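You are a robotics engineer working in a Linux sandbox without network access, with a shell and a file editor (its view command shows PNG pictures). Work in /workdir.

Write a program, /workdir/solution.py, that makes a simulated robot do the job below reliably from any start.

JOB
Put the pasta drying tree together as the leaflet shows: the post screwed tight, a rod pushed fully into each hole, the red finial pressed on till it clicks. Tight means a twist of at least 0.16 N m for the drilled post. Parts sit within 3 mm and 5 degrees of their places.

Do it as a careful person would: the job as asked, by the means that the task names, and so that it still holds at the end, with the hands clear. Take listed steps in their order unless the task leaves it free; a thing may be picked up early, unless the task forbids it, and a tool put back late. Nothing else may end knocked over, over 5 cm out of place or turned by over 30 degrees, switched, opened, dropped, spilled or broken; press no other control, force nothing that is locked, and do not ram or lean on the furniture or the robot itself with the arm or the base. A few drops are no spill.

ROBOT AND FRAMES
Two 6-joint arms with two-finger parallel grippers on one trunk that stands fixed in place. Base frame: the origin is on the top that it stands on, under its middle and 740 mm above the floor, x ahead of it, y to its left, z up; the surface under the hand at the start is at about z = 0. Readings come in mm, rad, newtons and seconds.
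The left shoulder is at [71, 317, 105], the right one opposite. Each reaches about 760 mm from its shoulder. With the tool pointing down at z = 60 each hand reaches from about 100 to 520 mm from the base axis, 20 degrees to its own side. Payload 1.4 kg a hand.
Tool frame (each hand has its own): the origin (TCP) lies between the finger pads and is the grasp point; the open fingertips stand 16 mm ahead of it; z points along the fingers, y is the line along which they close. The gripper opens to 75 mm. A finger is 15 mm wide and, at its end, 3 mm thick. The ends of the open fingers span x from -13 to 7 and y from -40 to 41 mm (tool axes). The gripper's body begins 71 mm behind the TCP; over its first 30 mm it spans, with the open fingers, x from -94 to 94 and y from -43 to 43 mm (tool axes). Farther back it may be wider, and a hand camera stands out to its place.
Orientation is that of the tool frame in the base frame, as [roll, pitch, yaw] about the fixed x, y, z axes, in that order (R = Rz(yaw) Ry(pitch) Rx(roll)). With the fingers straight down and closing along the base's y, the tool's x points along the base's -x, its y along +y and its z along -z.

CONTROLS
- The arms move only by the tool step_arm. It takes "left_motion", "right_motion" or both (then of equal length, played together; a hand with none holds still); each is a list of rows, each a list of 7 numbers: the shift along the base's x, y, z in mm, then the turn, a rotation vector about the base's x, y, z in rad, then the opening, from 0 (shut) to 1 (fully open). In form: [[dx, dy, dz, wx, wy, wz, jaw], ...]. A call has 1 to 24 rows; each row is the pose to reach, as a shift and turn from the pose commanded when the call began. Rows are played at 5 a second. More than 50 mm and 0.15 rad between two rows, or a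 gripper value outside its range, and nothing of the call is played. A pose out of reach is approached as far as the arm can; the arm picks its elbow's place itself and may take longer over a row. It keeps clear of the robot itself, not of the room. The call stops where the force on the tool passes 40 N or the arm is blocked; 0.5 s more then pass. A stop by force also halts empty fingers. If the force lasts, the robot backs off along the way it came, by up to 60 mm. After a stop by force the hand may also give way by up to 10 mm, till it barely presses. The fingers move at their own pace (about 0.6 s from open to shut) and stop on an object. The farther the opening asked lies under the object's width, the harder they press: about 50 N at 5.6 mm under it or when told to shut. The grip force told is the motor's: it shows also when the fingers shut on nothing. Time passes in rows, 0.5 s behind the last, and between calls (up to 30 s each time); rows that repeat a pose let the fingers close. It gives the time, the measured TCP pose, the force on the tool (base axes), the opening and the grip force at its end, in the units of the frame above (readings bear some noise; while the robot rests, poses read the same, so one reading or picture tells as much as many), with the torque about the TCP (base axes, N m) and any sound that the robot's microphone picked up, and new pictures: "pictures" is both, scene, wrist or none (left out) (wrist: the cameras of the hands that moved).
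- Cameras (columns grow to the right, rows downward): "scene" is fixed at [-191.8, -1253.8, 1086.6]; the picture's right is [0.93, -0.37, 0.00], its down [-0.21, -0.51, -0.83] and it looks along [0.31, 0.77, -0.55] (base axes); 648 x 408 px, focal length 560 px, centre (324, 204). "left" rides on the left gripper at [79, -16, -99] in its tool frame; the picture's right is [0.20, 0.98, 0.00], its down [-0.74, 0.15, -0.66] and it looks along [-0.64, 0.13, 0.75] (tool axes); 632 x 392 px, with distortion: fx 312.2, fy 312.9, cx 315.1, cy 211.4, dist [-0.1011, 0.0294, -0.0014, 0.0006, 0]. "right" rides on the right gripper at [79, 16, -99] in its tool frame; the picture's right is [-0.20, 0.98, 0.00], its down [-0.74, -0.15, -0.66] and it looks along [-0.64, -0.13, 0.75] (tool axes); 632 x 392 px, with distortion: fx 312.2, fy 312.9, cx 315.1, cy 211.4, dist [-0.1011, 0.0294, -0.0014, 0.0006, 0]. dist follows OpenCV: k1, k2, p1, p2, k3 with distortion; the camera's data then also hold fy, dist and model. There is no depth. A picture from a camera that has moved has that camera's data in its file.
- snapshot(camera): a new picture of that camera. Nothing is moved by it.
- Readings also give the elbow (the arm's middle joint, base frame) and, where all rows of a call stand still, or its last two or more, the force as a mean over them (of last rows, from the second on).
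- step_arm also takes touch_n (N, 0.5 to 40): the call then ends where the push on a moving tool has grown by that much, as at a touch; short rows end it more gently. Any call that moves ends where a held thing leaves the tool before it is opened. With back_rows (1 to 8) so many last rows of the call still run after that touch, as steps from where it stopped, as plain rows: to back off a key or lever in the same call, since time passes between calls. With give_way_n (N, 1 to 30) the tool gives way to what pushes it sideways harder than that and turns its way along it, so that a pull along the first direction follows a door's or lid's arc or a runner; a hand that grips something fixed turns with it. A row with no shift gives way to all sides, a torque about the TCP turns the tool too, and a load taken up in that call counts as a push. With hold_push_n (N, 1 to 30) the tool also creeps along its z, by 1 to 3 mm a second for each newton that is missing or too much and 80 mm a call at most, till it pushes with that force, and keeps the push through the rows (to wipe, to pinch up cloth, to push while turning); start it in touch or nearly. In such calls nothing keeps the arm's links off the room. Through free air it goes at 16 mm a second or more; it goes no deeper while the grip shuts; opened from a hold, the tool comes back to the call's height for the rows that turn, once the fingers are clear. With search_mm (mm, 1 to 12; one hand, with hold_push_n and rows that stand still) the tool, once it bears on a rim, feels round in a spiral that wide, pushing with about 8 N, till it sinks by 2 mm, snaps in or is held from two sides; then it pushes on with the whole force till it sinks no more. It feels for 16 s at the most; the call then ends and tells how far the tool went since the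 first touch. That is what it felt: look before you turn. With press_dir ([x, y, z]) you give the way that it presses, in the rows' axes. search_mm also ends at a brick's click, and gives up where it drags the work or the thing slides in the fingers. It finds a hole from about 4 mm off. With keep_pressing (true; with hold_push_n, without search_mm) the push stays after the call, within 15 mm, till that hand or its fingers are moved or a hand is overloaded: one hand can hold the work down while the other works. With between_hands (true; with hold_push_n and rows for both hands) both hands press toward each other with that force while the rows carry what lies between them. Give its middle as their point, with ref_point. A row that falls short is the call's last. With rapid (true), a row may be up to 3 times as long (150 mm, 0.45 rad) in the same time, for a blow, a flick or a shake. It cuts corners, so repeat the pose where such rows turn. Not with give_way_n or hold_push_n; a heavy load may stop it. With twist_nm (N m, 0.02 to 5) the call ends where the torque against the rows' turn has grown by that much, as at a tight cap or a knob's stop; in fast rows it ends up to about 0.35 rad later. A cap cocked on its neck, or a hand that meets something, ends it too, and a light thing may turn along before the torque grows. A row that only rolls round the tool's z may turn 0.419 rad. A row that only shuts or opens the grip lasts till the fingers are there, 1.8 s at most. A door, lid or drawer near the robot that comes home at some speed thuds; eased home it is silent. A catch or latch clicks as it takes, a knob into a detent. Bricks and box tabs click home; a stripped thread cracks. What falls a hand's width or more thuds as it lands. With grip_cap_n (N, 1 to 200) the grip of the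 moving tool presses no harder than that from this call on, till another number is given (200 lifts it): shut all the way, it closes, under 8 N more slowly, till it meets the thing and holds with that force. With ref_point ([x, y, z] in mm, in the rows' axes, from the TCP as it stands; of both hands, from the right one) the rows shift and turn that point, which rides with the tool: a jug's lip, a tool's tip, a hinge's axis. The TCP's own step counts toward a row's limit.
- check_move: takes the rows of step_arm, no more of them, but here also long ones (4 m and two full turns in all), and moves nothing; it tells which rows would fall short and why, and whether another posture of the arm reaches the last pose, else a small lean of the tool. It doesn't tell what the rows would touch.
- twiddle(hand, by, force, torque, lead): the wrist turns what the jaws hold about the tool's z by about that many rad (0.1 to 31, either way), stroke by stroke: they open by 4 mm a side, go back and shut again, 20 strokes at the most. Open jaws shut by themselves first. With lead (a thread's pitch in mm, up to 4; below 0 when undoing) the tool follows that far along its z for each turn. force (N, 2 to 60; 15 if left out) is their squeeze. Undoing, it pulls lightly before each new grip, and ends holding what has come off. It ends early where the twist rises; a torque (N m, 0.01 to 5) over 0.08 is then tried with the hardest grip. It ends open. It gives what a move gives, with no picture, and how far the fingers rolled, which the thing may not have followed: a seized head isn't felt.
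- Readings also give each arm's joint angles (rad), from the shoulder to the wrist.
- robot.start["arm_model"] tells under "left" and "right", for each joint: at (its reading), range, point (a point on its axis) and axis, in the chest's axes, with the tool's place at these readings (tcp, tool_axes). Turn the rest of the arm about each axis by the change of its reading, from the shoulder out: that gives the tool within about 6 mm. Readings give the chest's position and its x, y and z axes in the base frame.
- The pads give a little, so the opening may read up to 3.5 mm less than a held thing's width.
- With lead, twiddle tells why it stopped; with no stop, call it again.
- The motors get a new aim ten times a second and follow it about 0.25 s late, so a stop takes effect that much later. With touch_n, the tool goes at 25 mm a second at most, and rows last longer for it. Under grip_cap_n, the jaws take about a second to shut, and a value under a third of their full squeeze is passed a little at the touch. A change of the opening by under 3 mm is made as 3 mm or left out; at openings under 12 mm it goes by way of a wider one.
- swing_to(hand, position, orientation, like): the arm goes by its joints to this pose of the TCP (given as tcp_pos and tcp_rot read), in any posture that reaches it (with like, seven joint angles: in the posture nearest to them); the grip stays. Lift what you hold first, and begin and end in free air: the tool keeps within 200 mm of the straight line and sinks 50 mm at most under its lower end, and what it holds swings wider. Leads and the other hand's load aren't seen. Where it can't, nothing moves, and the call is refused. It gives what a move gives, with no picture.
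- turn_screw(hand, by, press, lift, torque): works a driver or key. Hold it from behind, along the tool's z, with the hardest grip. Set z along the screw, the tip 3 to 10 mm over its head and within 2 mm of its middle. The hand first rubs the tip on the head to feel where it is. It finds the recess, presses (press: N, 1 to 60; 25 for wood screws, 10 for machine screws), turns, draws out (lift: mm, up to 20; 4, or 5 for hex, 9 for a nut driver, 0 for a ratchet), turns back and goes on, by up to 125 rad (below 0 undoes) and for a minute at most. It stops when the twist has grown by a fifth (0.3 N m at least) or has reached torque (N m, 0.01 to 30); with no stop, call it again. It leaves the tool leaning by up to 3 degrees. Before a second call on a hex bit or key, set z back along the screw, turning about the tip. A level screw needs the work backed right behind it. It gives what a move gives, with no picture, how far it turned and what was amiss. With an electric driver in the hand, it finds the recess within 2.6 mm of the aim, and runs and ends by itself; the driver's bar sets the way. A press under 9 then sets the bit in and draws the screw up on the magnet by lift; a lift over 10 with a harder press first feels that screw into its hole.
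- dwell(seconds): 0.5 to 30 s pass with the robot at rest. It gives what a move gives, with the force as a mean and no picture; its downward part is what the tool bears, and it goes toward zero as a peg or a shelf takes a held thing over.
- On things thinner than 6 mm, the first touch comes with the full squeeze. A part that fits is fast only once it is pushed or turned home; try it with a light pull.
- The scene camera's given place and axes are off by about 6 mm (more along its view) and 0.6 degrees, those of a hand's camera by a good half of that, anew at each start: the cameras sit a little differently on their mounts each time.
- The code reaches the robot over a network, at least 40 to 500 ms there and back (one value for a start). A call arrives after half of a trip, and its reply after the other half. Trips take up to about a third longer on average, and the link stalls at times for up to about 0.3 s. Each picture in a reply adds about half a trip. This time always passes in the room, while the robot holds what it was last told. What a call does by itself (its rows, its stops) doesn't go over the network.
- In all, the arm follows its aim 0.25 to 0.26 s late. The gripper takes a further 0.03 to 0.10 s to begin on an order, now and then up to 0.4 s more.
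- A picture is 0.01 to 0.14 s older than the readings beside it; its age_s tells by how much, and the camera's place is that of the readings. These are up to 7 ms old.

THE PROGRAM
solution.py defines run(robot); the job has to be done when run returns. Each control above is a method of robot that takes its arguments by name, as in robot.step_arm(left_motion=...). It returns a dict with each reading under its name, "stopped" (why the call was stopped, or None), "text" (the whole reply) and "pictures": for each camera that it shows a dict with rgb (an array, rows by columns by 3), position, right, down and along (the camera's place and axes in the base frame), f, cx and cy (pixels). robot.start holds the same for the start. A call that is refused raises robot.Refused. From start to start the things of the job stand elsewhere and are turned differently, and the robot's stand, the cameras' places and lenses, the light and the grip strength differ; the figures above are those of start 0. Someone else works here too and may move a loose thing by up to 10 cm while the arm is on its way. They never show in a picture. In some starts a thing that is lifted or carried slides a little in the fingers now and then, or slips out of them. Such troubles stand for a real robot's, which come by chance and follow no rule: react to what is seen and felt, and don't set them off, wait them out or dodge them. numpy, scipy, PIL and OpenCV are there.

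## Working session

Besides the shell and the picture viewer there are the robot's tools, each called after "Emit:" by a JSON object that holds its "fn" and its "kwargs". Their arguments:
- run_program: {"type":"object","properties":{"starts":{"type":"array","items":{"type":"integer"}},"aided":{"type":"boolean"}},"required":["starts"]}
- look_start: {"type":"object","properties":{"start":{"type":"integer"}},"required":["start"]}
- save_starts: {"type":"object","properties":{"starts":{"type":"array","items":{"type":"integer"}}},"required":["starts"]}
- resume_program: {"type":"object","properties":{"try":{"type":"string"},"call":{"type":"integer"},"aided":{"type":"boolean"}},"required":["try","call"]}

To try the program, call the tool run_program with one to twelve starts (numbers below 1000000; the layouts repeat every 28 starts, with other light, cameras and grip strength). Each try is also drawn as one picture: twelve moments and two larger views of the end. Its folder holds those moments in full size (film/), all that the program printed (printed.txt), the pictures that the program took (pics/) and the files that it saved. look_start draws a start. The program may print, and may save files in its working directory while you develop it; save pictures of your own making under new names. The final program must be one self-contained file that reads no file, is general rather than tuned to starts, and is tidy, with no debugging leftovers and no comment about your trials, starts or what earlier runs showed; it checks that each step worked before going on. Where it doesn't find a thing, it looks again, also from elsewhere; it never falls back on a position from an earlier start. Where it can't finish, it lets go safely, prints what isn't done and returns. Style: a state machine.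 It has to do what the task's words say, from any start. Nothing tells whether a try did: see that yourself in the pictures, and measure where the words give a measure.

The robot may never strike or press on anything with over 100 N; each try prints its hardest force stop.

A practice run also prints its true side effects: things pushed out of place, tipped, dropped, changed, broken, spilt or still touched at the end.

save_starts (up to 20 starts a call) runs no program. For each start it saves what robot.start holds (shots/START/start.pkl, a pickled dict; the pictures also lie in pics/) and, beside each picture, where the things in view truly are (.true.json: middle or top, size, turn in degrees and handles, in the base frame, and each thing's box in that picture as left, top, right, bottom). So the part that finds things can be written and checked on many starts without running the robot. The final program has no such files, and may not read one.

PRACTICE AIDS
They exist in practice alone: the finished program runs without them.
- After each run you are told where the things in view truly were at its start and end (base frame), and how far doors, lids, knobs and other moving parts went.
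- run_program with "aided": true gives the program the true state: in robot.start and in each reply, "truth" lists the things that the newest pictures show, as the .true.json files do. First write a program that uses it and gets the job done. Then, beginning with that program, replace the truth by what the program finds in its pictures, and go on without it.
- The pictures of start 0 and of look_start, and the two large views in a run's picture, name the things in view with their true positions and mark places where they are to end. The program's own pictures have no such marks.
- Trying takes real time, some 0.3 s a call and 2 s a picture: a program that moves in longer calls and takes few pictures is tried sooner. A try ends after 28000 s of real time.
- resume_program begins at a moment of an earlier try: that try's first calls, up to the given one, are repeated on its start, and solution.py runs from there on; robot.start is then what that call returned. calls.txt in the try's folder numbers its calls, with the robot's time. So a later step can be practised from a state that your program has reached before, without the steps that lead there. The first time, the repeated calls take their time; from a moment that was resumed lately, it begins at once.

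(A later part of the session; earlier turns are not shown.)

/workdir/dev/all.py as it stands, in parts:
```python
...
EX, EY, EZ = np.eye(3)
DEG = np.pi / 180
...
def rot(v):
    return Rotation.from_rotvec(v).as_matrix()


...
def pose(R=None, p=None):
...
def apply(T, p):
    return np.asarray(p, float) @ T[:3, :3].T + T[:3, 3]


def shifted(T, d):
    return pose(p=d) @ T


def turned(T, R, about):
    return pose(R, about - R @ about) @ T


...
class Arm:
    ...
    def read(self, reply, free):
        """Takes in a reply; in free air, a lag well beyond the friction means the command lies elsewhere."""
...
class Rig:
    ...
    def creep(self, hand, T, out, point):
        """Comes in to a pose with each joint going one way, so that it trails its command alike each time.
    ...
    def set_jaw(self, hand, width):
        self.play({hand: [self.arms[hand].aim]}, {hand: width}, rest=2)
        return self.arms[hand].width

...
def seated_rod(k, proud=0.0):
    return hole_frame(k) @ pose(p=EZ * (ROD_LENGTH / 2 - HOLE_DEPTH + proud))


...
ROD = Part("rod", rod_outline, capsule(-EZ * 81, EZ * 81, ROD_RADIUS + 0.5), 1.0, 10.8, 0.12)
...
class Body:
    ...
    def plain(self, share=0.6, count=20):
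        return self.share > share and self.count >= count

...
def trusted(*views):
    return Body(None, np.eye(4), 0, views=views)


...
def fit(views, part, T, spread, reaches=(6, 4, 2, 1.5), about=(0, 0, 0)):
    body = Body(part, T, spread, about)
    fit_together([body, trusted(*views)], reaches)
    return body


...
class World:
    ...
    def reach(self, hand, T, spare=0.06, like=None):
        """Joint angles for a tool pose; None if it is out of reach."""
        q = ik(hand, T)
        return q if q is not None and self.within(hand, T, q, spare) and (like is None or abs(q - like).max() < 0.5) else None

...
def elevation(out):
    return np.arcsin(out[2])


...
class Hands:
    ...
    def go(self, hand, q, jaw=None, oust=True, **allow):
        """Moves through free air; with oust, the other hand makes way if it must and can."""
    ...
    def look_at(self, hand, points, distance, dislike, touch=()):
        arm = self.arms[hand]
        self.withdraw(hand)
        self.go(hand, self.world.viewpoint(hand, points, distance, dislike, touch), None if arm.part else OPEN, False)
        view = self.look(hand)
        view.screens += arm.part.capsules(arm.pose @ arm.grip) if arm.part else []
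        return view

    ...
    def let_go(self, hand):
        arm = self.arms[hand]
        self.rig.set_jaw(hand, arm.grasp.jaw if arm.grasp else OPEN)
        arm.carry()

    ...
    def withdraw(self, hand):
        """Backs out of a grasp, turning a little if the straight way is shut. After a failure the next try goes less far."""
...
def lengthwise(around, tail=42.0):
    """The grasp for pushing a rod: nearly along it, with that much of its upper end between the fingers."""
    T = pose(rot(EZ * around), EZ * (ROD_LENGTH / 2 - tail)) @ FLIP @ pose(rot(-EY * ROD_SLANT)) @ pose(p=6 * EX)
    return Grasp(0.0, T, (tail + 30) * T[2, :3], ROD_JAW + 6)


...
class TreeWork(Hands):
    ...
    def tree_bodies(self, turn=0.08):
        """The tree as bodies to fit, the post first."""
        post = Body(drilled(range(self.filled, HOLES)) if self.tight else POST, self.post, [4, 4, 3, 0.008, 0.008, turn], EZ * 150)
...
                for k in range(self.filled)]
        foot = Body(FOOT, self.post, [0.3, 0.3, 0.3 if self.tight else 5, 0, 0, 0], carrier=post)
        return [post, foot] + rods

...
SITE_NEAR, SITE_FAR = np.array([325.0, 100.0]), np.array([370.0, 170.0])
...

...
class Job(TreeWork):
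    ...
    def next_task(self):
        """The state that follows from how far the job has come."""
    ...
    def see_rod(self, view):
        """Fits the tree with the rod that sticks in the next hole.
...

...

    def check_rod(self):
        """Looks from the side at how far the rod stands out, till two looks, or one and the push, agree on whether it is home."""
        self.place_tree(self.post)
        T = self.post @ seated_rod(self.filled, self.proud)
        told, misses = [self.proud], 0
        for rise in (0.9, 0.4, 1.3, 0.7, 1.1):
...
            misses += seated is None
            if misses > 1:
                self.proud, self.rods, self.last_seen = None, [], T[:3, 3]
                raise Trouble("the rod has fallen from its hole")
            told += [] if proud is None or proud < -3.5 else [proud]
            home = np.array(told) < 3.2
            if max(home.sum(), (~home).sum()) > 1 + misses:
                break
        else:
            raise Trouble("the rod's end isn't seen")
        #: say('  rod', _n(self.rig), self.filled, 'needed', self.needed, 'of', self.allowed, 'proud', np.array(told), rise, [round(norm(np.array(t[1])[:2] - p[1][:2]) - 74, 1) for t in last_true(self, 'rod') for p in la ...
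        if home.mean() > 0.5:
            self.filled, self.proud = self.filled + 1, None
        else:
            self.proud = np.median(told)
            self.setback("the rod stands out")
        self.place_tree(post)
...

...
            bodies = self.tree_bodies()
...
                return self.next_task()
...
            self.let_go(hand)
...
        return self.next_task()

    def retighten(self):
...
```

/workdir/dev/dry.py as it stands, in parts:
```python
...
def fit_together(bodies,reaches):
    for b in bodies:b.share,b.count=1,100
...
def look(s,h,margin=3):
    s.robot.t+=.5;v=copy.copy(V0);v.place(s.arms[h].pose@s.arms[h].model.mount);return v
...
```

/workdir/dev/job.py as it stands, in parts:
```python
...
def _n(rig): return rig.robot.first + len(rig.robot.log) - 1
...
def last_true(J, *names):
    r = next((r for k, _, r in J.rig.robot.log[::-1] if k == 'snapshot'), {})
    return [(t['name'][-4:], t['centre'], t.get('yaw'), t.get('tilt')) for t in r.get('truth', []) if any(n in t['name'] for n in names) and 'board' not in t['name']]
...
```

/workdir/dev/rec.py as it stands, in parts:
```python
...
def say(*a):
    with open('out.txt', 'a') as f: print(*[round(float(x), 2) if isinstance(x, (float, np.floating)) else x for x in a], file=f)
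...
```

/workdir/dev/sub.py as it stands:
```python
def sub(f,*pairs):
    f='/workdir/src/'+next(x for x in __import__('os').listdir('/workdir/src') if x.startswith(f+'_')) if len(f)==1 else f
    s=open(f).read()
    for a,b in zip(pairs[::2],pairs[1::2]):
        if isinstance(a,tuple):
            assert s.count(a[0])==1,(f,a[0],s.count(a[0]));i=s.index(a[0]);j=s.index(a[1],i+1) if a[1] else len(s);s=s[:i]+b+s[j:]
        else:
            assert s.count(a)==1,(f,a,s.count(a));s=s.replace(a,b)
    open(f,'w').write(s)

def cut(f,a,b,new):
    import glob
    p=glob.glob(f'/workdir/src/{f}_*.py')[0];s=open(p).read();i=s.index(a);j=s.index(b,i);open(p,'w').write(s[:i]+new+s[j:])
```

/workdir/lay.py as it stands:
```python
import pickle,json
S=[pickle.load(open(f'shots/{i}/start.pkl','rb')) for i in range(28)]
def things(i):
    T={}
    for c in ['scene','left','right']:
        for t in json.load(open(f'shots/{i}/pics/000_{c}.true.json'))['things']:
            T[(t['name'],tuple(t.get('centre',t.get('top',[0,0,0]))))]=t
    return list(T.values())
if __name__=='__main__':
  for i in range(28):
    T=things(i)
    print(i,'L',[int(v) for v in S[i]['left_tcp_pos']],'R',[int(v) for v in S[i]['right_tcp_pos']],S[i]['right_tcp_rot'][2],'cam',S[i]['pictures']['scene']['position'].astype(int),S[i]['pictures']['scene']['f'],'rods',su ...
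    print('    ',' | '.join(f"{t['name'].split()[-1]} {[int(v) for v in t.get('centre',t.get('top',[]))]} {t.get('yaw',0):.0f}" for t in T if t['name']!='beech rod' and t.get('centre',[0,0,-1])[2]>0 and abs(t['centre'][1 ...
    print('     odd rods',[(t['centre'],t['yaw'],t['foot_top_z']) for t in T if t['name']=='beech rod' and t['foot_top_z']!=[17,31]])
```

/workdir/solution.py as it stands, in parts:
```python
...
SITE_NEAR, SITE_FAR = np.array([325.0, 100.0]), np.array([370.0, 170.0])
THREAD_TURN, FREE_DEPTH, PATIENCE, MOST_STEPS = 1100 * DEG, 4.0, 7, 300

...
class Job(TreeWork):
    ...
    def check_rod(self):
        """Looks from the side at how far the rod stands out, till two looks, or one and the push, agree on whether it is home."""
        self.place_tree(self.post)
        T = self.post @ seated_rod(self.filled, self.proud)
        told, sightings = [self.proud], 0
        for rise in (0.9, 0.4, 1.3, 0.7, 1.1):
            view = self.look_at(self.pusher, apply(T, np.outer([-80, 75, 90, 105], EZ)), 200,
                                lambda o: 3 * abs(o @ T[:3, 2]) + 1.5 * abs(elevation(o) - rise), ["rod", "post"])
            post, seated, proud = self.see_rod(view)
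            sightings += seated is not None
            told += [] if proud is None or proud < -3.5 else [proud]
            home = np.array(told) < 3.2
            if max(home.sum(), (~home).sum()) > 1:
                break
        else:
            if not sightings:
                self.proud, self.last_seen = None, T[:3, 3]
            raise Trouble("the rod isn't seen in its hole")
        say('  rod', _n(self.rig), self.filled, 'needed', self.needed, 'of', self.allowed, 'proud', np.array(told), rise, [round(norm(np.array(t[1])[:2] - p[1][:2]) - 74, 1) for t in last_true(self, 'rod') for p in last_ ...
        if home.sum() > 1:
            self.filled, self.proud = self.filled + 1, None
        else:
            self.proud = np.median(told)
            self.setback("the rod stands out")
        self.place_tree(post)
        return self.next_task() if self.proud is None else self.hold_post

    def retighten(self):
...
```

```bash
cd /workdir && cat > /tmp/e.py <<'E'
exec(open('dev/sub.py').read())
sub('i','''        return self.next_task() if self.proud is None else self.hold_post
''','''        return self.level_rod if self.proud is None else self.hold_post

    def level_rod(self):
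        """A rod has some play in its hole. If it has come to rest aslant, the fingertips pinch its end where that belongs."""
        hand, grasp, slants = self.pusher, lengthwise(self.around, 6), []
        T = self.post @ seated_rod(self.filled - 1)
        for rise in (0.1, 0.3):
            bodies = self.tree_bodies()
            fit_together(bodies + [trusted(self.look_across(T, rise))], (12, 6, 3, 2, 1.5))
            slants.append(bodies[-1].T[:3, 2] @ bodies[0].T[:3, 2])
            #: say('  slant %.1f %.2f' % (74 * slants[-1], bodies[-1].share), *[t[1][2] - 118 - 18 * self.filled for t in last_true(self, 'rod') if abs(t[1][2] - 118 - 18 * self.filled) < 8])
            if not (bodies[0].plain() and bodies[-1].plain(0.7)) or slants[-1] * np.sign(slants[0]) < MOST_SLANT:
                return self.next_task()
        aslant = T @ turned(np.eye(4), rot(-EX * np.mean(slants)), -EZ * 70)
        self.go(hand, self.world.reach(hand, T @ grasp.T @ pose(p=grasp.back), 0.02), grasp.jaw, floor=35)
        rod = fit([self.look(hand)], ROD, aslant, [2, 4, 2, 0, 0, 0], (10, 6, 3, 2))
        #: say('  pinch', _n(self.rig), rod.share, (rod.T - aslant)[:3, 3])
        if rod.plain():
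            self.arms[hand].grasp, self.arms[hand].bias = grasp, np.zeros(6)
            self.rig.creep(hand, shifted(T, (rod.T - aslant)[:3, 3]) @ grasp.T, T[:3, 2], np.zeros(3))
            self.rig.set_jaw(hand, ROD.width)
            self.let_go(hand)
            #: self.withdraw(hand); self.look(hand); say('  after', *[t[1][2] - 118 - 18 * self.filled for t in last_true(self, 'rod') if abs(t[1][2] - 118 - 18 * self.filled) < 8])
        return self.next_task()
''',
'''            view = self.look_at(self.pusher, apply(T, np.outer([-80, 75, 90, 105], EZ)), 200,
                                lambda o: 3 * abs(o @ T[:3, 2]) + 1.5 * abs(elevation(o) - rise), ["rod", "post"])
            post, seated, proud = self.see_rod(view)
''','''            post, seated, proud = self.see_rod(self.look_across(T, rise))
''',
'''    def check_rod(self):''','''    def look_across(self, rod, rise):
        return self.look_at(self.pusher, apply(rod, np.outer([-80, 75, 90, 105], EZ)), 200,
                            lambda o: 3 * abs(o @ rod[:3, 2]) + 2 * abs(elevation(o) - rise), ["rod", "post"])

    def check_rod(self):''',
'THREAD_TURN, FREE_DEPTH, PATIENCE, MOST_STEPS = 1100 * DEG, 4.0, 7, 300','THREAD_TURN, FREE_DEPTH, MOST_SLANT, PATIENCE, MOST_STEPS = 1100 * DEG, 4.0, 1.1 * DEG, 9, 400')
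E
python3 /tmp/e.py; sed -i 's/^W={}/W={};MOST_SLANT=-1/' dev/dry.py; ./dry 4 5 | head; python3 build.py dev/job.py 6000 V=2 MOST_SLANT=0.011
```

```text
1 Traceback (most recent call last):
1   File "/workdir/dev/dry.py", line 59, in <module>
1     C[st.__name__]+=1;st=J.step(st)
1                          ~~~~~~^^^^
1   File "/workdir/dev/all.py", line 2696, in step
1     state = state()
1   File "/workdir/dev/all.py", line 2262, in screw_post
1     post, foot = self.see_tree(view)
1     ^^^^^^^^^^
1 TypeError: cannot unpack non-iterable NoneType object
```

```bash
cd /workdir && cat src/h_tree.py && cat src/g_hands.py
```

```text
# ----------------------------------------------------------- working the tree

CROWN = pose(p=EZ * (POST_LENGTH + COLLAR_END))
POST_DEPTH, POST_BACK, POST_JAW = 4.0, -55 * EZ, 66.0
ROD_SLANT, ROD_TWIST, LONG_TAIL, ROD_JAW, FINIAL_JAW = 12 * DEG, 0.2, 64.0, 34.0, 58.0
PITCHES, GIVING_PITCH, UPRIGHT_PITCH = np.arange(-180, 180, 7.2) * DEG, -125 * DEG, 55 * DEG
ROUND_ABOUT = np.vstack([13 * ring(5), 26 * ring(9)])
HARDEST_PUSH, HARDEST_HEAVE, HOLDER_SHARE, TREE_WEIGHT = 34.0, 38.0, 0.78, 6.5


def lengthwise(around, tail=42.0):
    """The grasp for pushing a rod: nearly along it, with that much of its upper end between the fingers."""
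    T = pose(rot(EZ * around), EZ * (ROD_LENGTH / 2 - tail)) @ FLIP @ pose(rot(-EY * ROD_SLANT)) @ pose(p=6 * EX)
    return Grasp(0.0, T, (tail + 30) * T[2, :3], ROD_JAW + 6)


def fit_to_push(grip):
    """Whether a rod lies in the hand much as that grasp has it."""
    return angle(grip[:3, 2], lengthwise(0).T[2, :3]) < 0.15 and grip[2, 3] > 15


def on_finial(around, pitch, skew=0.0):
    return Grasp(0.0, crosswise(0, around, pitch, 8) @ pose(rot(EZ * skew)) @ pose(p=2 * EX), -50 * EZ, FINIAL_JAW)


def on_post(post, height, yaw, pitch):
    """A tool pose round the standing post; yaw is the tool's heading in the base frame."""
    return post @ crosswise(height, yaw - heading(post[:3, 0]), pitch, POST_DEPTH)


def tree_things(post, filled):
    return {"post": POST.capsules(post), "rods": [c for k in range(filled) for c in ROD.capsules(post @ seated_rod(k))]}


def wide_berth(post, spare=0):
    """A capsule round the tree, however it is turned."""
    return moved_capsule(post, capsule(EZ * 140, EZ * 230, ROD_LENGTH + spare))


class TreeWork(Hands):
    """Seeing, holding and turning the tree. The hand nearer to it is the holder, the other the pusher.

    filled counts the rods that are home; proud is how far the next one stands out, once it sticks in its hole."""

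    def __init__(self, robot):
        super().__init__(robot)
        self.post, self.tight, self.filled, self.proud, self.crowned = None, False, 0, None, False
        self.holder, self.pusher = HANDS

    def stood_up(self, post):
        return turned(post, turn_onto(post[:3, 2], self.world.up), apply(post, EZ * 150))

    def place_tree(self, post):
        post = self.stood_up(post)
        self.post = shifted(post, self.world.up * (FOOT_HEIGHT - self.world.height(post[:3, 3])))
        self.world.things.update(tree_things(self.post, self.filled))
        self.world.things["rod"] = [] if self.proud is None else ROD.capsules(self.post @ seated_rod(self.filled, self.proud))
        self.world.things["finial"] = FINIAL.capsules(self.post @ CROWN @ pose(p=8 * EZ)) if self.crowned else []

    def tree_bodies(self, turn=0.08):
        """The tree as bodies to fit, the post first."""
        post = Body(drilled(range(self.filled, HOLES)) if self.tight else POST, self.post, [4, 4, 3, 0.008, 0.008, turn], EZ * 150)
        rods = [Body(ROD, self.post @ seated_rod(k), [0.3, 0.3, 0.7, 0.018, 0.018, 0], -EZ * 60, carrier=post)
                for k in range(self.filled)]
        foot = Body(FOOT, self.post, [0.3, 0.3, 0.3 if self.tight else 5, 0, 0, 0], carrier=post)
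        return [post, foot] + rods

    def see_tree(self, *views, swing=0.0):
        """Corrects the tree's place, and its turn by as much as swing."""
        bodies = self.tree_bodies(0.0 if swing else 0.08)[:2 if swing else None]
        fit_widely(bodies + [trusted(*views)], (12, 6, 3, 2, 1.5), ROUND_ABOUT)
        if not (bodies[0].plain(0.35 if swing else 0.55) or bodies[0].plain(0.7, 12)):
            raise Trouble("the tree isn't where it was")
        if swing:
            self.place_tree(self.best_turned(views, bodies[0].T, swing))
            self.see_tree(*views)
        else:
            self.place_tree(bodies[0].T)

    def best_turned(self, views, post, swing):
        """The post's pose that agrees best with the views, of fits that start from turns up to swing."""
        results = []
        for turn in np.linspace(-swing, swing, 2 * int(swing / 0.12) + 1):
            self.place_tree(post @ pose(rot(EZ * turn)))
            bodies = self.tree_bodies()
            fit_together(bodies + [trusted(*views)], (12, 6, 3, 1.5))
            T = bodies[0].T
            score = sum(body.evidence() for body in bodies) - 8 * angle(T[:3, 0], post[:3, 0]) / swing ** 2
            results.append((score + (self.filled < HOLES and 10 * hole_contrast(views, T, range(self.filled, HOLES))), T))
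        return max(results, key=lambda result: result[0])[1]

    def swing_path(self, hand, T):
        """The way to another pose for a hand whose open fingers are round the post; None if there is none."""
        arm = self.arms[hand]
        if arm.grasp is None or norm(apply(inv(self.post), arm.pose[:3, 3])[:2]) > 20:
            return None
        path = self.world.straight(hand, arm.pose, T, EZ * POST_DEPTH)
        return None if path is None or self.world.gaps(hand, path, touch=["post"], floor=25).min() < 4 else path

    def grip_post(self, hand, height, yaw, pitch):
        T = on_post(self.post, height, yaw, pitch)
        swing = self.swing_path(hand, T)
        if swing is None:
            self.go(hand, self.world.reach(hand, T @ pose(p=POST_BACK), 0.02), POST_JAW, floor=25)
        else:
            self.rig.follow(hand, swing, 0.9)
        self.see_tree(self.look(hand))
        self.close_on(hand, POST, on_post(self.post, height, yaw, pitch), Grasp(0, None, POST_BACK, POST_JAW))

    def plan_stroke(self, hand, wanted, drift, watched=False):
        """The grip from which a hand can draw the post aside by drift and turn it the farthest, clockwise above 0.

        Unless it watches, the other hand stands aside. Returns the angle and the grip's height, yaw and pitch, or None."""
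        world, way, plans = self.world, np.copysign(1, wanted), []
        yaws = heading(self.post[:3, 3] - ARM_BASE[hand]) + way * np.arange(1.7, -1.71, -0.1)
        mate = self.arms[OTHER[hand]]
        other = world.body(mate.hand, mate.q if watched else ASIDE[mate.hand], mate.width, NOTHING) + [0, 0, 0, 15]
        allow = dict(width=POST_JAW, held=NOTHING, other=other, touch=["post"], floor=25)
        for height, pitch in itertools.product((180, 225, 264), (0.1, 0.35, 0.6)):
            poses = [on_post(self.post, height, yaw, pitch) for yaw in yaws]
            qs = [None if world.reach(hand, shifted(T, drift), 0.1) is None else world.reach(hand, T, 0.1) for T in poses] + [None]
            for first, T in enumerate(poses):
                last = first
                while qs[last] is not None and (last - first - 1) / 10 < abs(wanted):
                    things = tree_things(self.post @ pose(rot(EZ * (yaws[last] - yaws[first]))), self.filled)
                    if (last - first) % 3 == 0 and world.gaps(hand, qs[last], things=things, **allow) < 6:
                        break
                    last += 1
                if last > first:
                    turn = min(abs(wanted), (last - first - 1) / 10)
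                    worth = turn - height / 3000 - pitch / 5 - 0.03 * max(q[4] ** 2 for q in qs[first:last])
                    plans.append((worth, way * turn, height, yaws[first], pitch))
        for _, turn, *place in sorted(plans, reverse=True):
            T = on_post(self.post, *place)
            if world.approach(hand, T, POST_BACK, 6, **allow) is not None or self.swing_path(hand, T) is not None:
                return turn, place
        return None

    def best_stroke(self, wanted, drift):
        """The empty hand that can make the most of a stroke, by preference the holder, and its plan."""
        plans = {hand: self.plan_stroke(hand, wanted, drift) for hand in HANDS if not self.arms[hand].part}
        if not any(plans.values()):
            raise Trouble("no room to turn the post")
        hand = max((h for h in plans if plans[h]), key=lambda h: abs(plans[h][0]) + 0.3 * (h == self.holder))
        return hand, plans[hand]

    def stroke(self, hand, plan, press, drift):
        """Turns the post while pressing it down and drawing it aside by drift."""
        arm, (turn, place) = self.arms[hand], plan
        self.grip_post(hand, *place)
        start, up = arm.pose, self.world.up
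        poses = [shifted(turned(start, rot(-up * turn * t), apply(start, EZ * POST_DEPTH)), t * drift)
                 for t in np.linspace(0, 1, 5 + int(abs(turn) / 0.1))]
        self.rig.follow(hand, ik_all(hand, np.array(poses)), 0.8 if norm(drift) < 10 * abs(turn) else 0.3, push=(-up * press, EZ * POST_DEPTH))
        self.rig.lean({hand: (ik(hand, shifted(arm.pose, up * ((start - arm.pose)[:3, 3] @ up))), np.zeros(3), np.zeros(3))})
        self.place_tree(arm.pose @ inv(start) @ self.post)
        self.let_go(hand)

    def shift_tree(self, turn, drift):
        """Turns and slides the tree by one stroke, with its weight taken off the foot."""
        hand, plan = self.best_stroke(turn, drift)
        self.stand_aside(OTHER[hand])
        self.stroke(hand, plan, -TREE_WEIGHT - self.filled * ROD.weight, drift)
        self.see_tree(self.look(hand), swing=0.5)

    def plan_push(self, post, grip):
        """The strongest way to push a rod into the next hole.

        Returns the force that it allows, the holder's height, yaw and pitch, and the rod's turn about itself."""
        world, k = self.world, self.filled
        hole, things = post @ hole_frame(k), tree_things(post, k)
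        out, holds, pushes = hole[:3, 2], [], []
        allow = dict(held=NOTHING, other=NOTHING, things=things, floor=35)
        for around in np.arange(0, 360, 15) * DEG:
            paths = [world.approach(self.pusher, post @ seated_rod(k) @ pose(rot(EZ * (around + twist))) @ inv(grip),
                                    back * grip[:3, 2], margin, spare, width=width, **allow)
                     for twist, back, margin, spare, width in [(0, LONG_TAIL + 26, 8, 0.1, ROD_JAW)] +
                     [(side * ROD_TWIST, HOLE_DEPTH, 4, 0.02, ROD.width) for side in (-1, 1)]]
            if all(path is not None for path in paths):
                force = min(world.strength(self.pusher, q, -out, grip[:3, 3]) for q in paths[0][1:])
                pushes.append((force, 3 * slack(paths[0]).min(), np.vstack(paths), around))
        allow.update(things=tree_things(post, k + 1), touch=["post"], floor=25)
        for yaw, (rise, pitch) in itertools.product(np.arange(-100, 101, 10) * DEG + heading(out),
                                                    [(18, 0.0), (20, 0.17), (23, 0.35)] if pushes else []):
            place = min(hole_mouth(k)[2] + rise, POST_LENGTH - 7), yaw, pitch
            T = on_post(post, *place)
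            path = world.approach(self.holder, T, POST_BACK, 3, 0.1, width=POST_JAW, **allow)
            room = 0 if path is None else world.gaps(self.holder, path[-1], POST.width, **allow)[0]
            if room > 1:
                force = world.strength(self.holder, path[-1], out, apply(inv(T), hole[:3, 3])) / HOLDER_SHARE
                force = min(force, 22 / max(abs(out @ level(yaw)), 0.1))
                holds.append((force, 3 * slack(path).min() + 1.5 * min(room, 4.5), world.body(self.holder, path[-1], POST_JAW, NOTHING), place))

        def worth(pair):
            return min(pair[0][0], pair[1][0], HARDEST_PUSH) + sum(0.03 * force + ease for force, ease, _, _ in pair)

        for push, hold in sorted(itertools.product(pushes, holds), key=worth, reverse=True)[:60]:
            if world.gaps(self.pusher, push[2], ROD_JAW, NOTHING, hold[2], floor=0, things={}).min() > 8:
                return min(push[0], hold[0], HARDEST_PUSH), hold[3], push[3]
        return 0.0, None, None

    def plan_crown(self, hand, grip):
        """The easiest tool pose that puts the finial in its place with this grip; None if there is none."""
        world, plans = self.world, []
        for turn in np.arange(0, 360, 10) * DEG:
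            T = self.post @ CROWN @ pose(rot(EZ * turn)) @ inv(grip)
            paths = [world.approach(hand, T, back, 8, 0.1, width=FINIAL_JAW, held=NOTHING, other=NOTHING, touch=["post"])
                     for back in (40 * world.up @ T[:3, :3], -40 * EZ)]
            if all(path is not None for path in paths):
                plans.append((min(slack(np.vstack(paths)).min(), 0.4) - 0.2 * abs(paths[0][0, 4]), T))
        return max(plans, key=lambda plan: plan[0], default=(0, None))[1]

    def crowning_pitches(self, hand):
        """The pitches of the grips with which this hand can set the finial on, with something to spare."""
        fits = [self.plan_crown(hand, inv(on_finial(0, pitch).T)) is not None for pitch in PITCHES]
        return PITCHES[ndimage.binary_erosion(fits)]

    def watching_place(self, hand, poses, *sight):
        """A viewpoint that leaves the other hand room for these poses; None if there is none."""
        self.world.things["sweep"] = [moved_capsule(T, capsule(WRIST[:3], [x, 0, -100], 55)) for T in poses for x in (-60, 65)]
        watch = self.world.viewpoint(hand, *sight)
        del self.world.things["sweep"]
        return watch

    def plan_press(self, top):
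        """The strongest way to press down on a point with shut fingertips: force, hand, tool axes and fingertip."""
        world, plans, hull = self.world, [], np.vstack(finger_hulls(0)[:2])
        for hand, yaw, pitch, roll in itertools.product(HANDS, np.arange(-1.3, 1.31, 0.1), np.arange(0.6, 1.5, 0.08), np.arange(-2, 2.1, 0.2)):
            axes = tool_axes(heading(top - ARM_BASE[hand]) + yaw, pitch, roll)
            tip = hull[(hull @ axes[2] + hull[:, 2] / 20).argmin()]
            T = pose(axes, top - axes @ tip)
            q = world.reach(hand, T, 0.1) if tip[2] > 0 else None
            if q is not None:
                plans.append((world.strength(hand, q, -world.up, tip), hand, T, tip))
        for force, hand, T, tip in sorted(plans, key=lambda plan: -plan[0]):
            if world.approach(hand, T, 25 * world.up @ T[:3, :3], 12, width=20, other=NOTHING, touch=["finial"]) is not None:
                return min(force, HARDEST_PUSH), hand, T[:3, :3], tip
        raise Trouble("the finial's top is out of reach")


# ------------------------------------------------------- what the hands can do

ASIDE = {h: np.array([0.7 * SIDE[h], -0.45, 0.15, 1.15, 0, 0]) for h in HANDS}
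TABLE_SPOTS = np.array([[x, y, 15] for x in (140, 350, 560) for y in range(-660, 700, 220) if (x, y) != (140, 0)], float)

# A way to take a part: how much it is disliked, the tool's pose in the part's axes,
# the step back in tool axes from which the hand comes, and the opening with which it comes.
Grasp = collections.namedtuple("Grasp", "cost T back jaw")


def crosswise(along, around, pitch, depth):
    """A tool pose across a cylinder, in the cylinder's axes; the camera is towards its lower end.

    The tool points the way around, dips by pitch towards that end, and has the axis depth ahead of its TCP."""
    z = level(around)
    return backed(pose(np.column_stack([-EZ, np.cross(EZ, z), z]) @ rot(EY * pitch), EZ * along), depth)


def elevation(out):
    return np.arcsin(out[2])


def nearer_hand(point):
    return min(HANDS, key=lambda hand: norm(point - ARM_BASE[hand]))


class Hands:
    """Planned moves, looks and grasps."""

    def __init__(self, robot):
        self.rig = Rig(robot)
        self.arms, self.world, self.vacated = self.rig.arms, World(self.rig), []

    def carrier(self, part):
        return next((hand for hand in HANDS if self.arms[hand].part is part), None)

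    def go(self, hand, q, jaw=None, oust=True, **allow):
        """Moves through free air; with oust, the other hand makes way if it must and can."""
        if q is None:
            raise Trouble(f"the {hand} arm can't reach")
        self.withdraw(hand)
        allow["width"] = max(self.arms[hand].width, jaw or 0)
        other, path = OTHER[hand], None
        if oust and (other not in self.rig.touching or self.arms[other].jaw):
            if self.world.gaps(hand, q, **allow) >= min(25, self.world.gaps(hand, q, other=NOTHING, **allow)):
                path = self.world.route(hand, q, 300, **allow)
            if path is None:
                self.go(other, ASIDE[other], oust=False)
        if path is None:
            path = self.world.route(hand, q, 2000, **allow)
        self.rig.follow(hand, path, 0.75 if self.arms[hand].part is POST else 1.0, jaw)

    def stand_aside(self, hand):
        if abs(self.arms[hand].q - ASIDE[hand]).max() > 0.1:
            self.go(hand, ASIDE[hand])

    def slide(self, hand, T, pace=0.4, **options):
        self.rig.follow(hand, self.world.straight(hand, self.arms[hand].pose, T, spare=0.0), pace, **options)

    def look(self, hand):
        view = self.rig.look(hand)
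        view.screens = self.world.screens(hand)
        return view

    def look_at(self, hand, points, distance, dislike, touch=()):
        arm = self.arms[hand]
        self.withdraw(hand)
        self.go(hand, self.world.viewpoint(hand, points, distance, dislike, touch), None if arm.part else OPEN, False)
        view = self.look(hand)
        view.screens += arm.part.capsules(arm.pose @ arm.grip) if arm.part else []
        return view

    def search(self, finder, near):
        """Looks over the table, ever farther from a place, till finder makes something of the views."""
        spots = TABLE_SPOTS + self.world.random.normal(0, 30, TABLE_SPOTS.shape) * [1, 1, 0]
        spots = [near * [1, 1, 0]] * 3 + sorted(spots, key=lambda spot: norm(spot - near))
        free = [hand for hand in HANDS if hand not in self.rig.touching and not self.arms[hand].part]
        views = []
        for i, spot in enumerate(spots):
            hand = min(free, key=lambda h: norm(spot - ARM_BASE[h]))
            if OTHER[hand] in free:
                self.stand_aside(OTHER[hand])
            out = unit(EZ + 0.45 * level(2.1 * i))
            q = self.world.viewpoint(hand, spot + 70 * ring(5), 300, lambda o: 2 * angle(o, out))
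            if q is not None:
                self.go(hand, q, OPEN)
                views.append(self.look(hand))
            if views and i in (2, 7, 14, len(spots) - 1):
                found = finder(views)
                if found:
                    return found
        raise Trouble("a part is nowhere to be seen")

    def close_on(self, hand, part, T, grasp):
        """Advances from the step back to a pose and grips there."""
        arm = self.arms[hand]
        arm.grasp = grasp
        self.rig.touching.add(hand)
        self.slide(hand, T, 0.3)
        self.rig.set_jaw(hand, 0)
        if not arm.holds(part):
            raise Trouble(f"the {hand} hand missed the {part.name}")

    def let_go(self, hand):
        arm = self.arms[hand]
        self.rig.set_jaw(hand, arm.grasp.jaw if arm.grasp else OPEN)
        arm.carry()

    def leave(self, hand, grasp):
        """Lets go of a part that its seat now bears; grasp tells the way out."""
        arm = self.arms[hand]
        arm.carry()
        arm.grasp = grasp
        self.rig.relax(hand)
        self.let_go(hand)

    def withdraw(self, hand):
        """Backs out of a grasp, turning a little if the straight way is shut. After a failure the next try goes less far."""
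        arm = self.arms[hand]
        if arm.grasp is None:
            return
        clear, ways = arm.pose @ pose(p=arm.grasp.back), []
        for size in np.linspace(0, 0.4, 80):
            turn = self.world.random.normal(0, size, 3) * [1, 0.6, 0.3]
            path = self.world.straight(hand, arm.pose, clear @ pose(rot(turn)), spare=0.0)
            if path is not None:
                gap = self.world.gaps(hand, path, held=NOTHING, touch=["table", "post", "rod"], floor=0).min()
                ways.append((min(gap, 6) - 10 * norm(turn), path))
        arm.grasp = arm.grasp._replace(back=0.6 * arm.grasp.back)
        self.rig.follow(hand, max(ways, key=lambda way: way[0], default=(0, None))[1], 0.5, rest=0)
        arm.grasp = None
        self.rig.touching.discard(hand)

    def plan_pick(self, hand, part, T, grasps, neighbours):
        """The best liked grasp that a hand can make on a lying part, with its fingers clear of the neighbours."""
        best = None
        for grasp in sorted(grasps, key=lambda g: g.cost):
            if best and best.cost <= grasp.cost:
                break
            allow = dict(width=grasp.jaw, held=NOTHING, other=NOTHING, touch=["table", "loose " + part.name])
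            path = self.world.approach(hand, T @ grasp.T, grasp.back, 6, 0.05, floor=0, **allow)
            if path is not None:
                centres, radii = arm_spheres(hand, path, grasp.jaw)
                cost = grasp.cost + max(0, 3 - (capsule_gaps(centres, neighbours) - radii).min()) / 2
                cost += max(0, 12 - self.world.gaps(hand, path, floor=25, **allow).min()) / 3 + 20 * max(0, 0.1 - slack(path).min())
                best = min(best or grasp._replace(cost=cost), grasp._replace(cost=cost), key=lambda g: g.cost)
        return best

    def pick(self, hand, seen, part, grasp):
        """Takes up a lying part, after fitting it to a last look from close by."""
        arm, q = self.arms[hand], ik(hand, seen.T @ grasp.T @ pose(p=grasp.back))
        centres, radii = arm_spheres(hand, q, OPEN)
        self.go(hand, q, grasp.jaw, floor=min(35, (self.world.height(centres) - radii).min()))
        self.world.things.pop("loose " + part.name, None)
        fit_together([seen, trusted(self.look(hand))], (8, 4, 2))
        if not seen.plain(0.6, 16):
            raise Trouble(f"the {part.name} isn't where it was")
        self.close_on(hand, part, seen.T @ grasp.T, grasp)
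        arm.carry(part, part.centred(inv(arm.pose) @ seen.T))
        self.vacated += part.capsules(seen.T)
        arm.grasp = grasp._replace(back=(grasp.back + 60 * self.world.up @ arm.pose[:3, :3]) / 2)
        self.withdraw(hand)
        if not arm.holds(part):
            raise Trouble(f"the {part.name} didn't come along")

    def meetings(self, giver, grasps):
        """Random pairs of a pose of the giving hand and a grasp that the other hand can reach, the easiest first."""
        world, taker, arm = self.world, OTHER[giver], self.arms[giver]
        tools = random_turns(world.random, 100000)
        tools[:, :3, 3] = world.random.uniform([140, -420, 90], [520, 420, 460], (len(tools), 3))
        given = ik_all(giver, tools)
        easy = np.flatnonzero(world.within(giver, tools, given, 0.15))[:6000]
        easy = easy[world.gaps(giver, given[easy], OPEN, other=NOTHING) > 20].repeat(60)
        tools, given, choice = tools[easy], given[easy], world.random.integers(len(grasps), size=len(easy))
        targets = tools @ arm.grip @ np.array([grasp.T for grasp in grasps])[choice]
        taken = ik_all(taker, targets)
        cost = sum(np.maximum(0, 0.4 - slack(q)) + 0.15 * q[:, 4] ** 2 for q in (given, taken))
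        cost += 0.05 * abs((given - arm.q) * JOINT_COST).max(1) + tools[:, 2, 3] / 200 + abs(tools[:, 1, 3]) / 600
        cost += np.array([grasp.cost for grasp in grasps])[choice]
        easy = np.flatnonzero(world.within(taker, targets, taken, 0.15))
        return [(tools[i], grasps[choice[i]]) for i in easy[np.argsort(cost[easy])]]

    def plan_meeting(self, giver, offer):
        """Where the other hand can take a part over, by one of the grasps that offer() draws at random; None if nowhere."""
        world, taker, arm = self.world, OTHER[giver], self.arms[giver]

        def room(grasp):
            moments = [(0, 0, arm.width), (14, 0, arm.width)] + [(0, t, grasp.jaw) for t in np.linspace(0, 1, 7)]
            return min(tool_gap(giver, arm.width + eased, arm.grip @ grasp.T @ pose(p=t * grasp.back), width) for eased, t, width in moments)

        offers = [(grasp, room(grasp)) for grasp in (offer() for _ in range(600))]
        least = 4.5 if arm.part is FINIAL else 1.0
        grasps = [grasp._replace(cost=grasp.cost + max(0, least + 5 - gap) / 6) for grasp, gap in offers if gap > least]
        for tool, grasp in self.meetings(giver, grasps) if grasps else ():
            giving = world.approach(giver, tool, -55 * EZ, 15, width=OPEN, held=NOTHING, other=NOTHING)
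            taking = world.approach(taker, tool @ arm.grip @ grasp.T, grasp.back, 20, width=grasp.jaw, other=NOTHING)
            if giving is not None and taking is not None:
                palm = world.body(giver, giving[-1], arm.width, NOTHING)[:FIRST_FINGER_BALL]
                if world.gaps(taker, taking, grasp.jaw, other=palm).min() > 18:
                    return giving[-1], taking[0], grasp
        return None

    def hand_over(self, giver, given, waiting, grasp):
        taker = OTHER[giver]
        giving, taking = self.arms[giver], self.arms[taker]
        part = giving.part
        self.go(giver, given)
        self.go(taker, waiting, grasp.jaw, False)
        seen = self.in_hand(giver)
        fit_together([seen, trusted(self.look(giver))], (10, 6, 3, 2))
        theirs = loose(self.look(giver))
        seen = Body(part, seen.T if seen.plain() else giving.pose @ giving.grip, seen.spread / 2, seen.about, carrier=theirs)
        fit_widely([seen, theirs, trusted(self.look(taker))], (8, 5, 3, 2, 1.5), 6 * np.vstack([np.eye(3), -np.eye(3)]))
        if not seen.plain():
            raise Trouble(f"the {part.name} isn't seen in the {giver} hand")
        self.rig.touching.add(giver)
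        self.close_on(taker, part, seen.T @ grasp.T, grasp)
        taking.carry(part, part.centred(inv(taking.pose) @ seen.T))
        giving.carry()
        taking.grasp, giving.grasp = None, Grasp(0, None, -55 * EZ, part.width + 16)
        self.let_go(giver)
        self.withdraw(giver)
        self.rig.touching.clear()
        if not taking.holds(part):
            raise Trouble(f"the {part.name} was lost between the hands")

    def enter(self, hand, measure, sunk):
        """Pecks at a seat till the carried part has sunk into it: by sunk[0] at once, or by the next values after a drag or two.

        measure() tells the tool pose that puts the part on the seat's mouth, the way out, and the part's end in tool axes.
        Returns what it told last."""
        arm = self.arms[hand]
        arm.bias = np.zeros(6)

        def offset():
            mouth, out, end = told = measure()
            off = apply(arm.pose, end) - apply(mouth, end)
            #: say('  off', _n(self.rig), across(off, out), 'depth', -off @ out)
            return told, across(off, out), -off @ out

        mouth, out, end = measure()
        for _ in range(8):
            arm.grasp = Grasp(0, None, 25 * out @ arm.pose[:3, :3], arm.width + 25)
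            self.rig.creep(hand, shifted(mouth, 4 * out), out, end)
            (mouth, out, end), aside, depth = offset()
            if norm(aside) > 1.8:
                continue
            self.rig.touching.add(hand)
            self.rig.press(hand, out * (depth - 4) - aside / 2, [-2.5 * out], end)
            for least, drag in zip(sunk, (2.0, 3.0, None)):
                told, aside, depth = offset()
                if depth > least + np.clip(1.5 * norm(aside) - 2, 0, 3.5) and norm(aside) < 7:
                    return told
                if drag is None or norm(aside) > 5:
                    break
                self.rig.press(hand, np.zeros(3), [-unit(aside) * drag, np.zeros(3)], end)
            self.withdraw(hand)
            self.rig.shake_down(hand)
            mouth, out, end = measure()
        raise Trouble(f"the {arm.part.name} doesn't find its seat")

    def in_hand(self, hand):
        """The carried part as a body that may have slid between the pads."""
        arm = self.arms[hand]
        if not arm.holds(arm.part):
            raise Trouble(f"the {arm.part.name} has slipped out")
        spread = [4, 0.8, 4, 0.08 if arm.part is FINIAL else 0.012, 0.08, 0.03]
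        return Body(arm.part, arm.pose @ arm.grip, spread, inv(arm.grip)[:3, 3], pinched=arm.part is ROD)

    def lay_down(self, hand, avoid):
        """Sets the carried part on the table, as flat as the grip allows, clear of these capsules and best where a part has lain."""
        world, arm, options = self.world, self.arms[hand], []
        for _ in range(4000):
            T = pose(tool_axes(*world.random.uniform([-2, 0, -2.4], [2, 1.5, 2.4])), world.random.uniform([200, -500, 0], [470, 500, 0]))
            T = shifted(T, -world.up * (world.height(apply(T, arm.held[:, :3])) - arm.held[:, 3]).min())
            spots = apply(T, arm.held[:, :3])
            if world.reach(hand, T) is not None and capsule_gaps(spots, avoid).min() > 45:
                options.append(((world.height(spots) + capsule_gaps(spots, self.vacated) / 4).mean(), T))
        for _, T in sorted(options, key=lambda option: option[0]):
            back = 70 * world.up @ T[:3, :3]
            path = world.approach(hand, T, back, other=NOTHING, touch=["table"], floor=25)
            if path is not None:
                self.go(hand, path[0])
                self.rig.touching.add(hand)
                arm.grasp = Grasp(0, None, back, arm.width + 20)
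                self.slide(hand, T, 0.15)
                self.let_go(hand)
                return self.withdraw(hand)
        raise Trouble(f"no place to lay the {arm.part.name} down")
```

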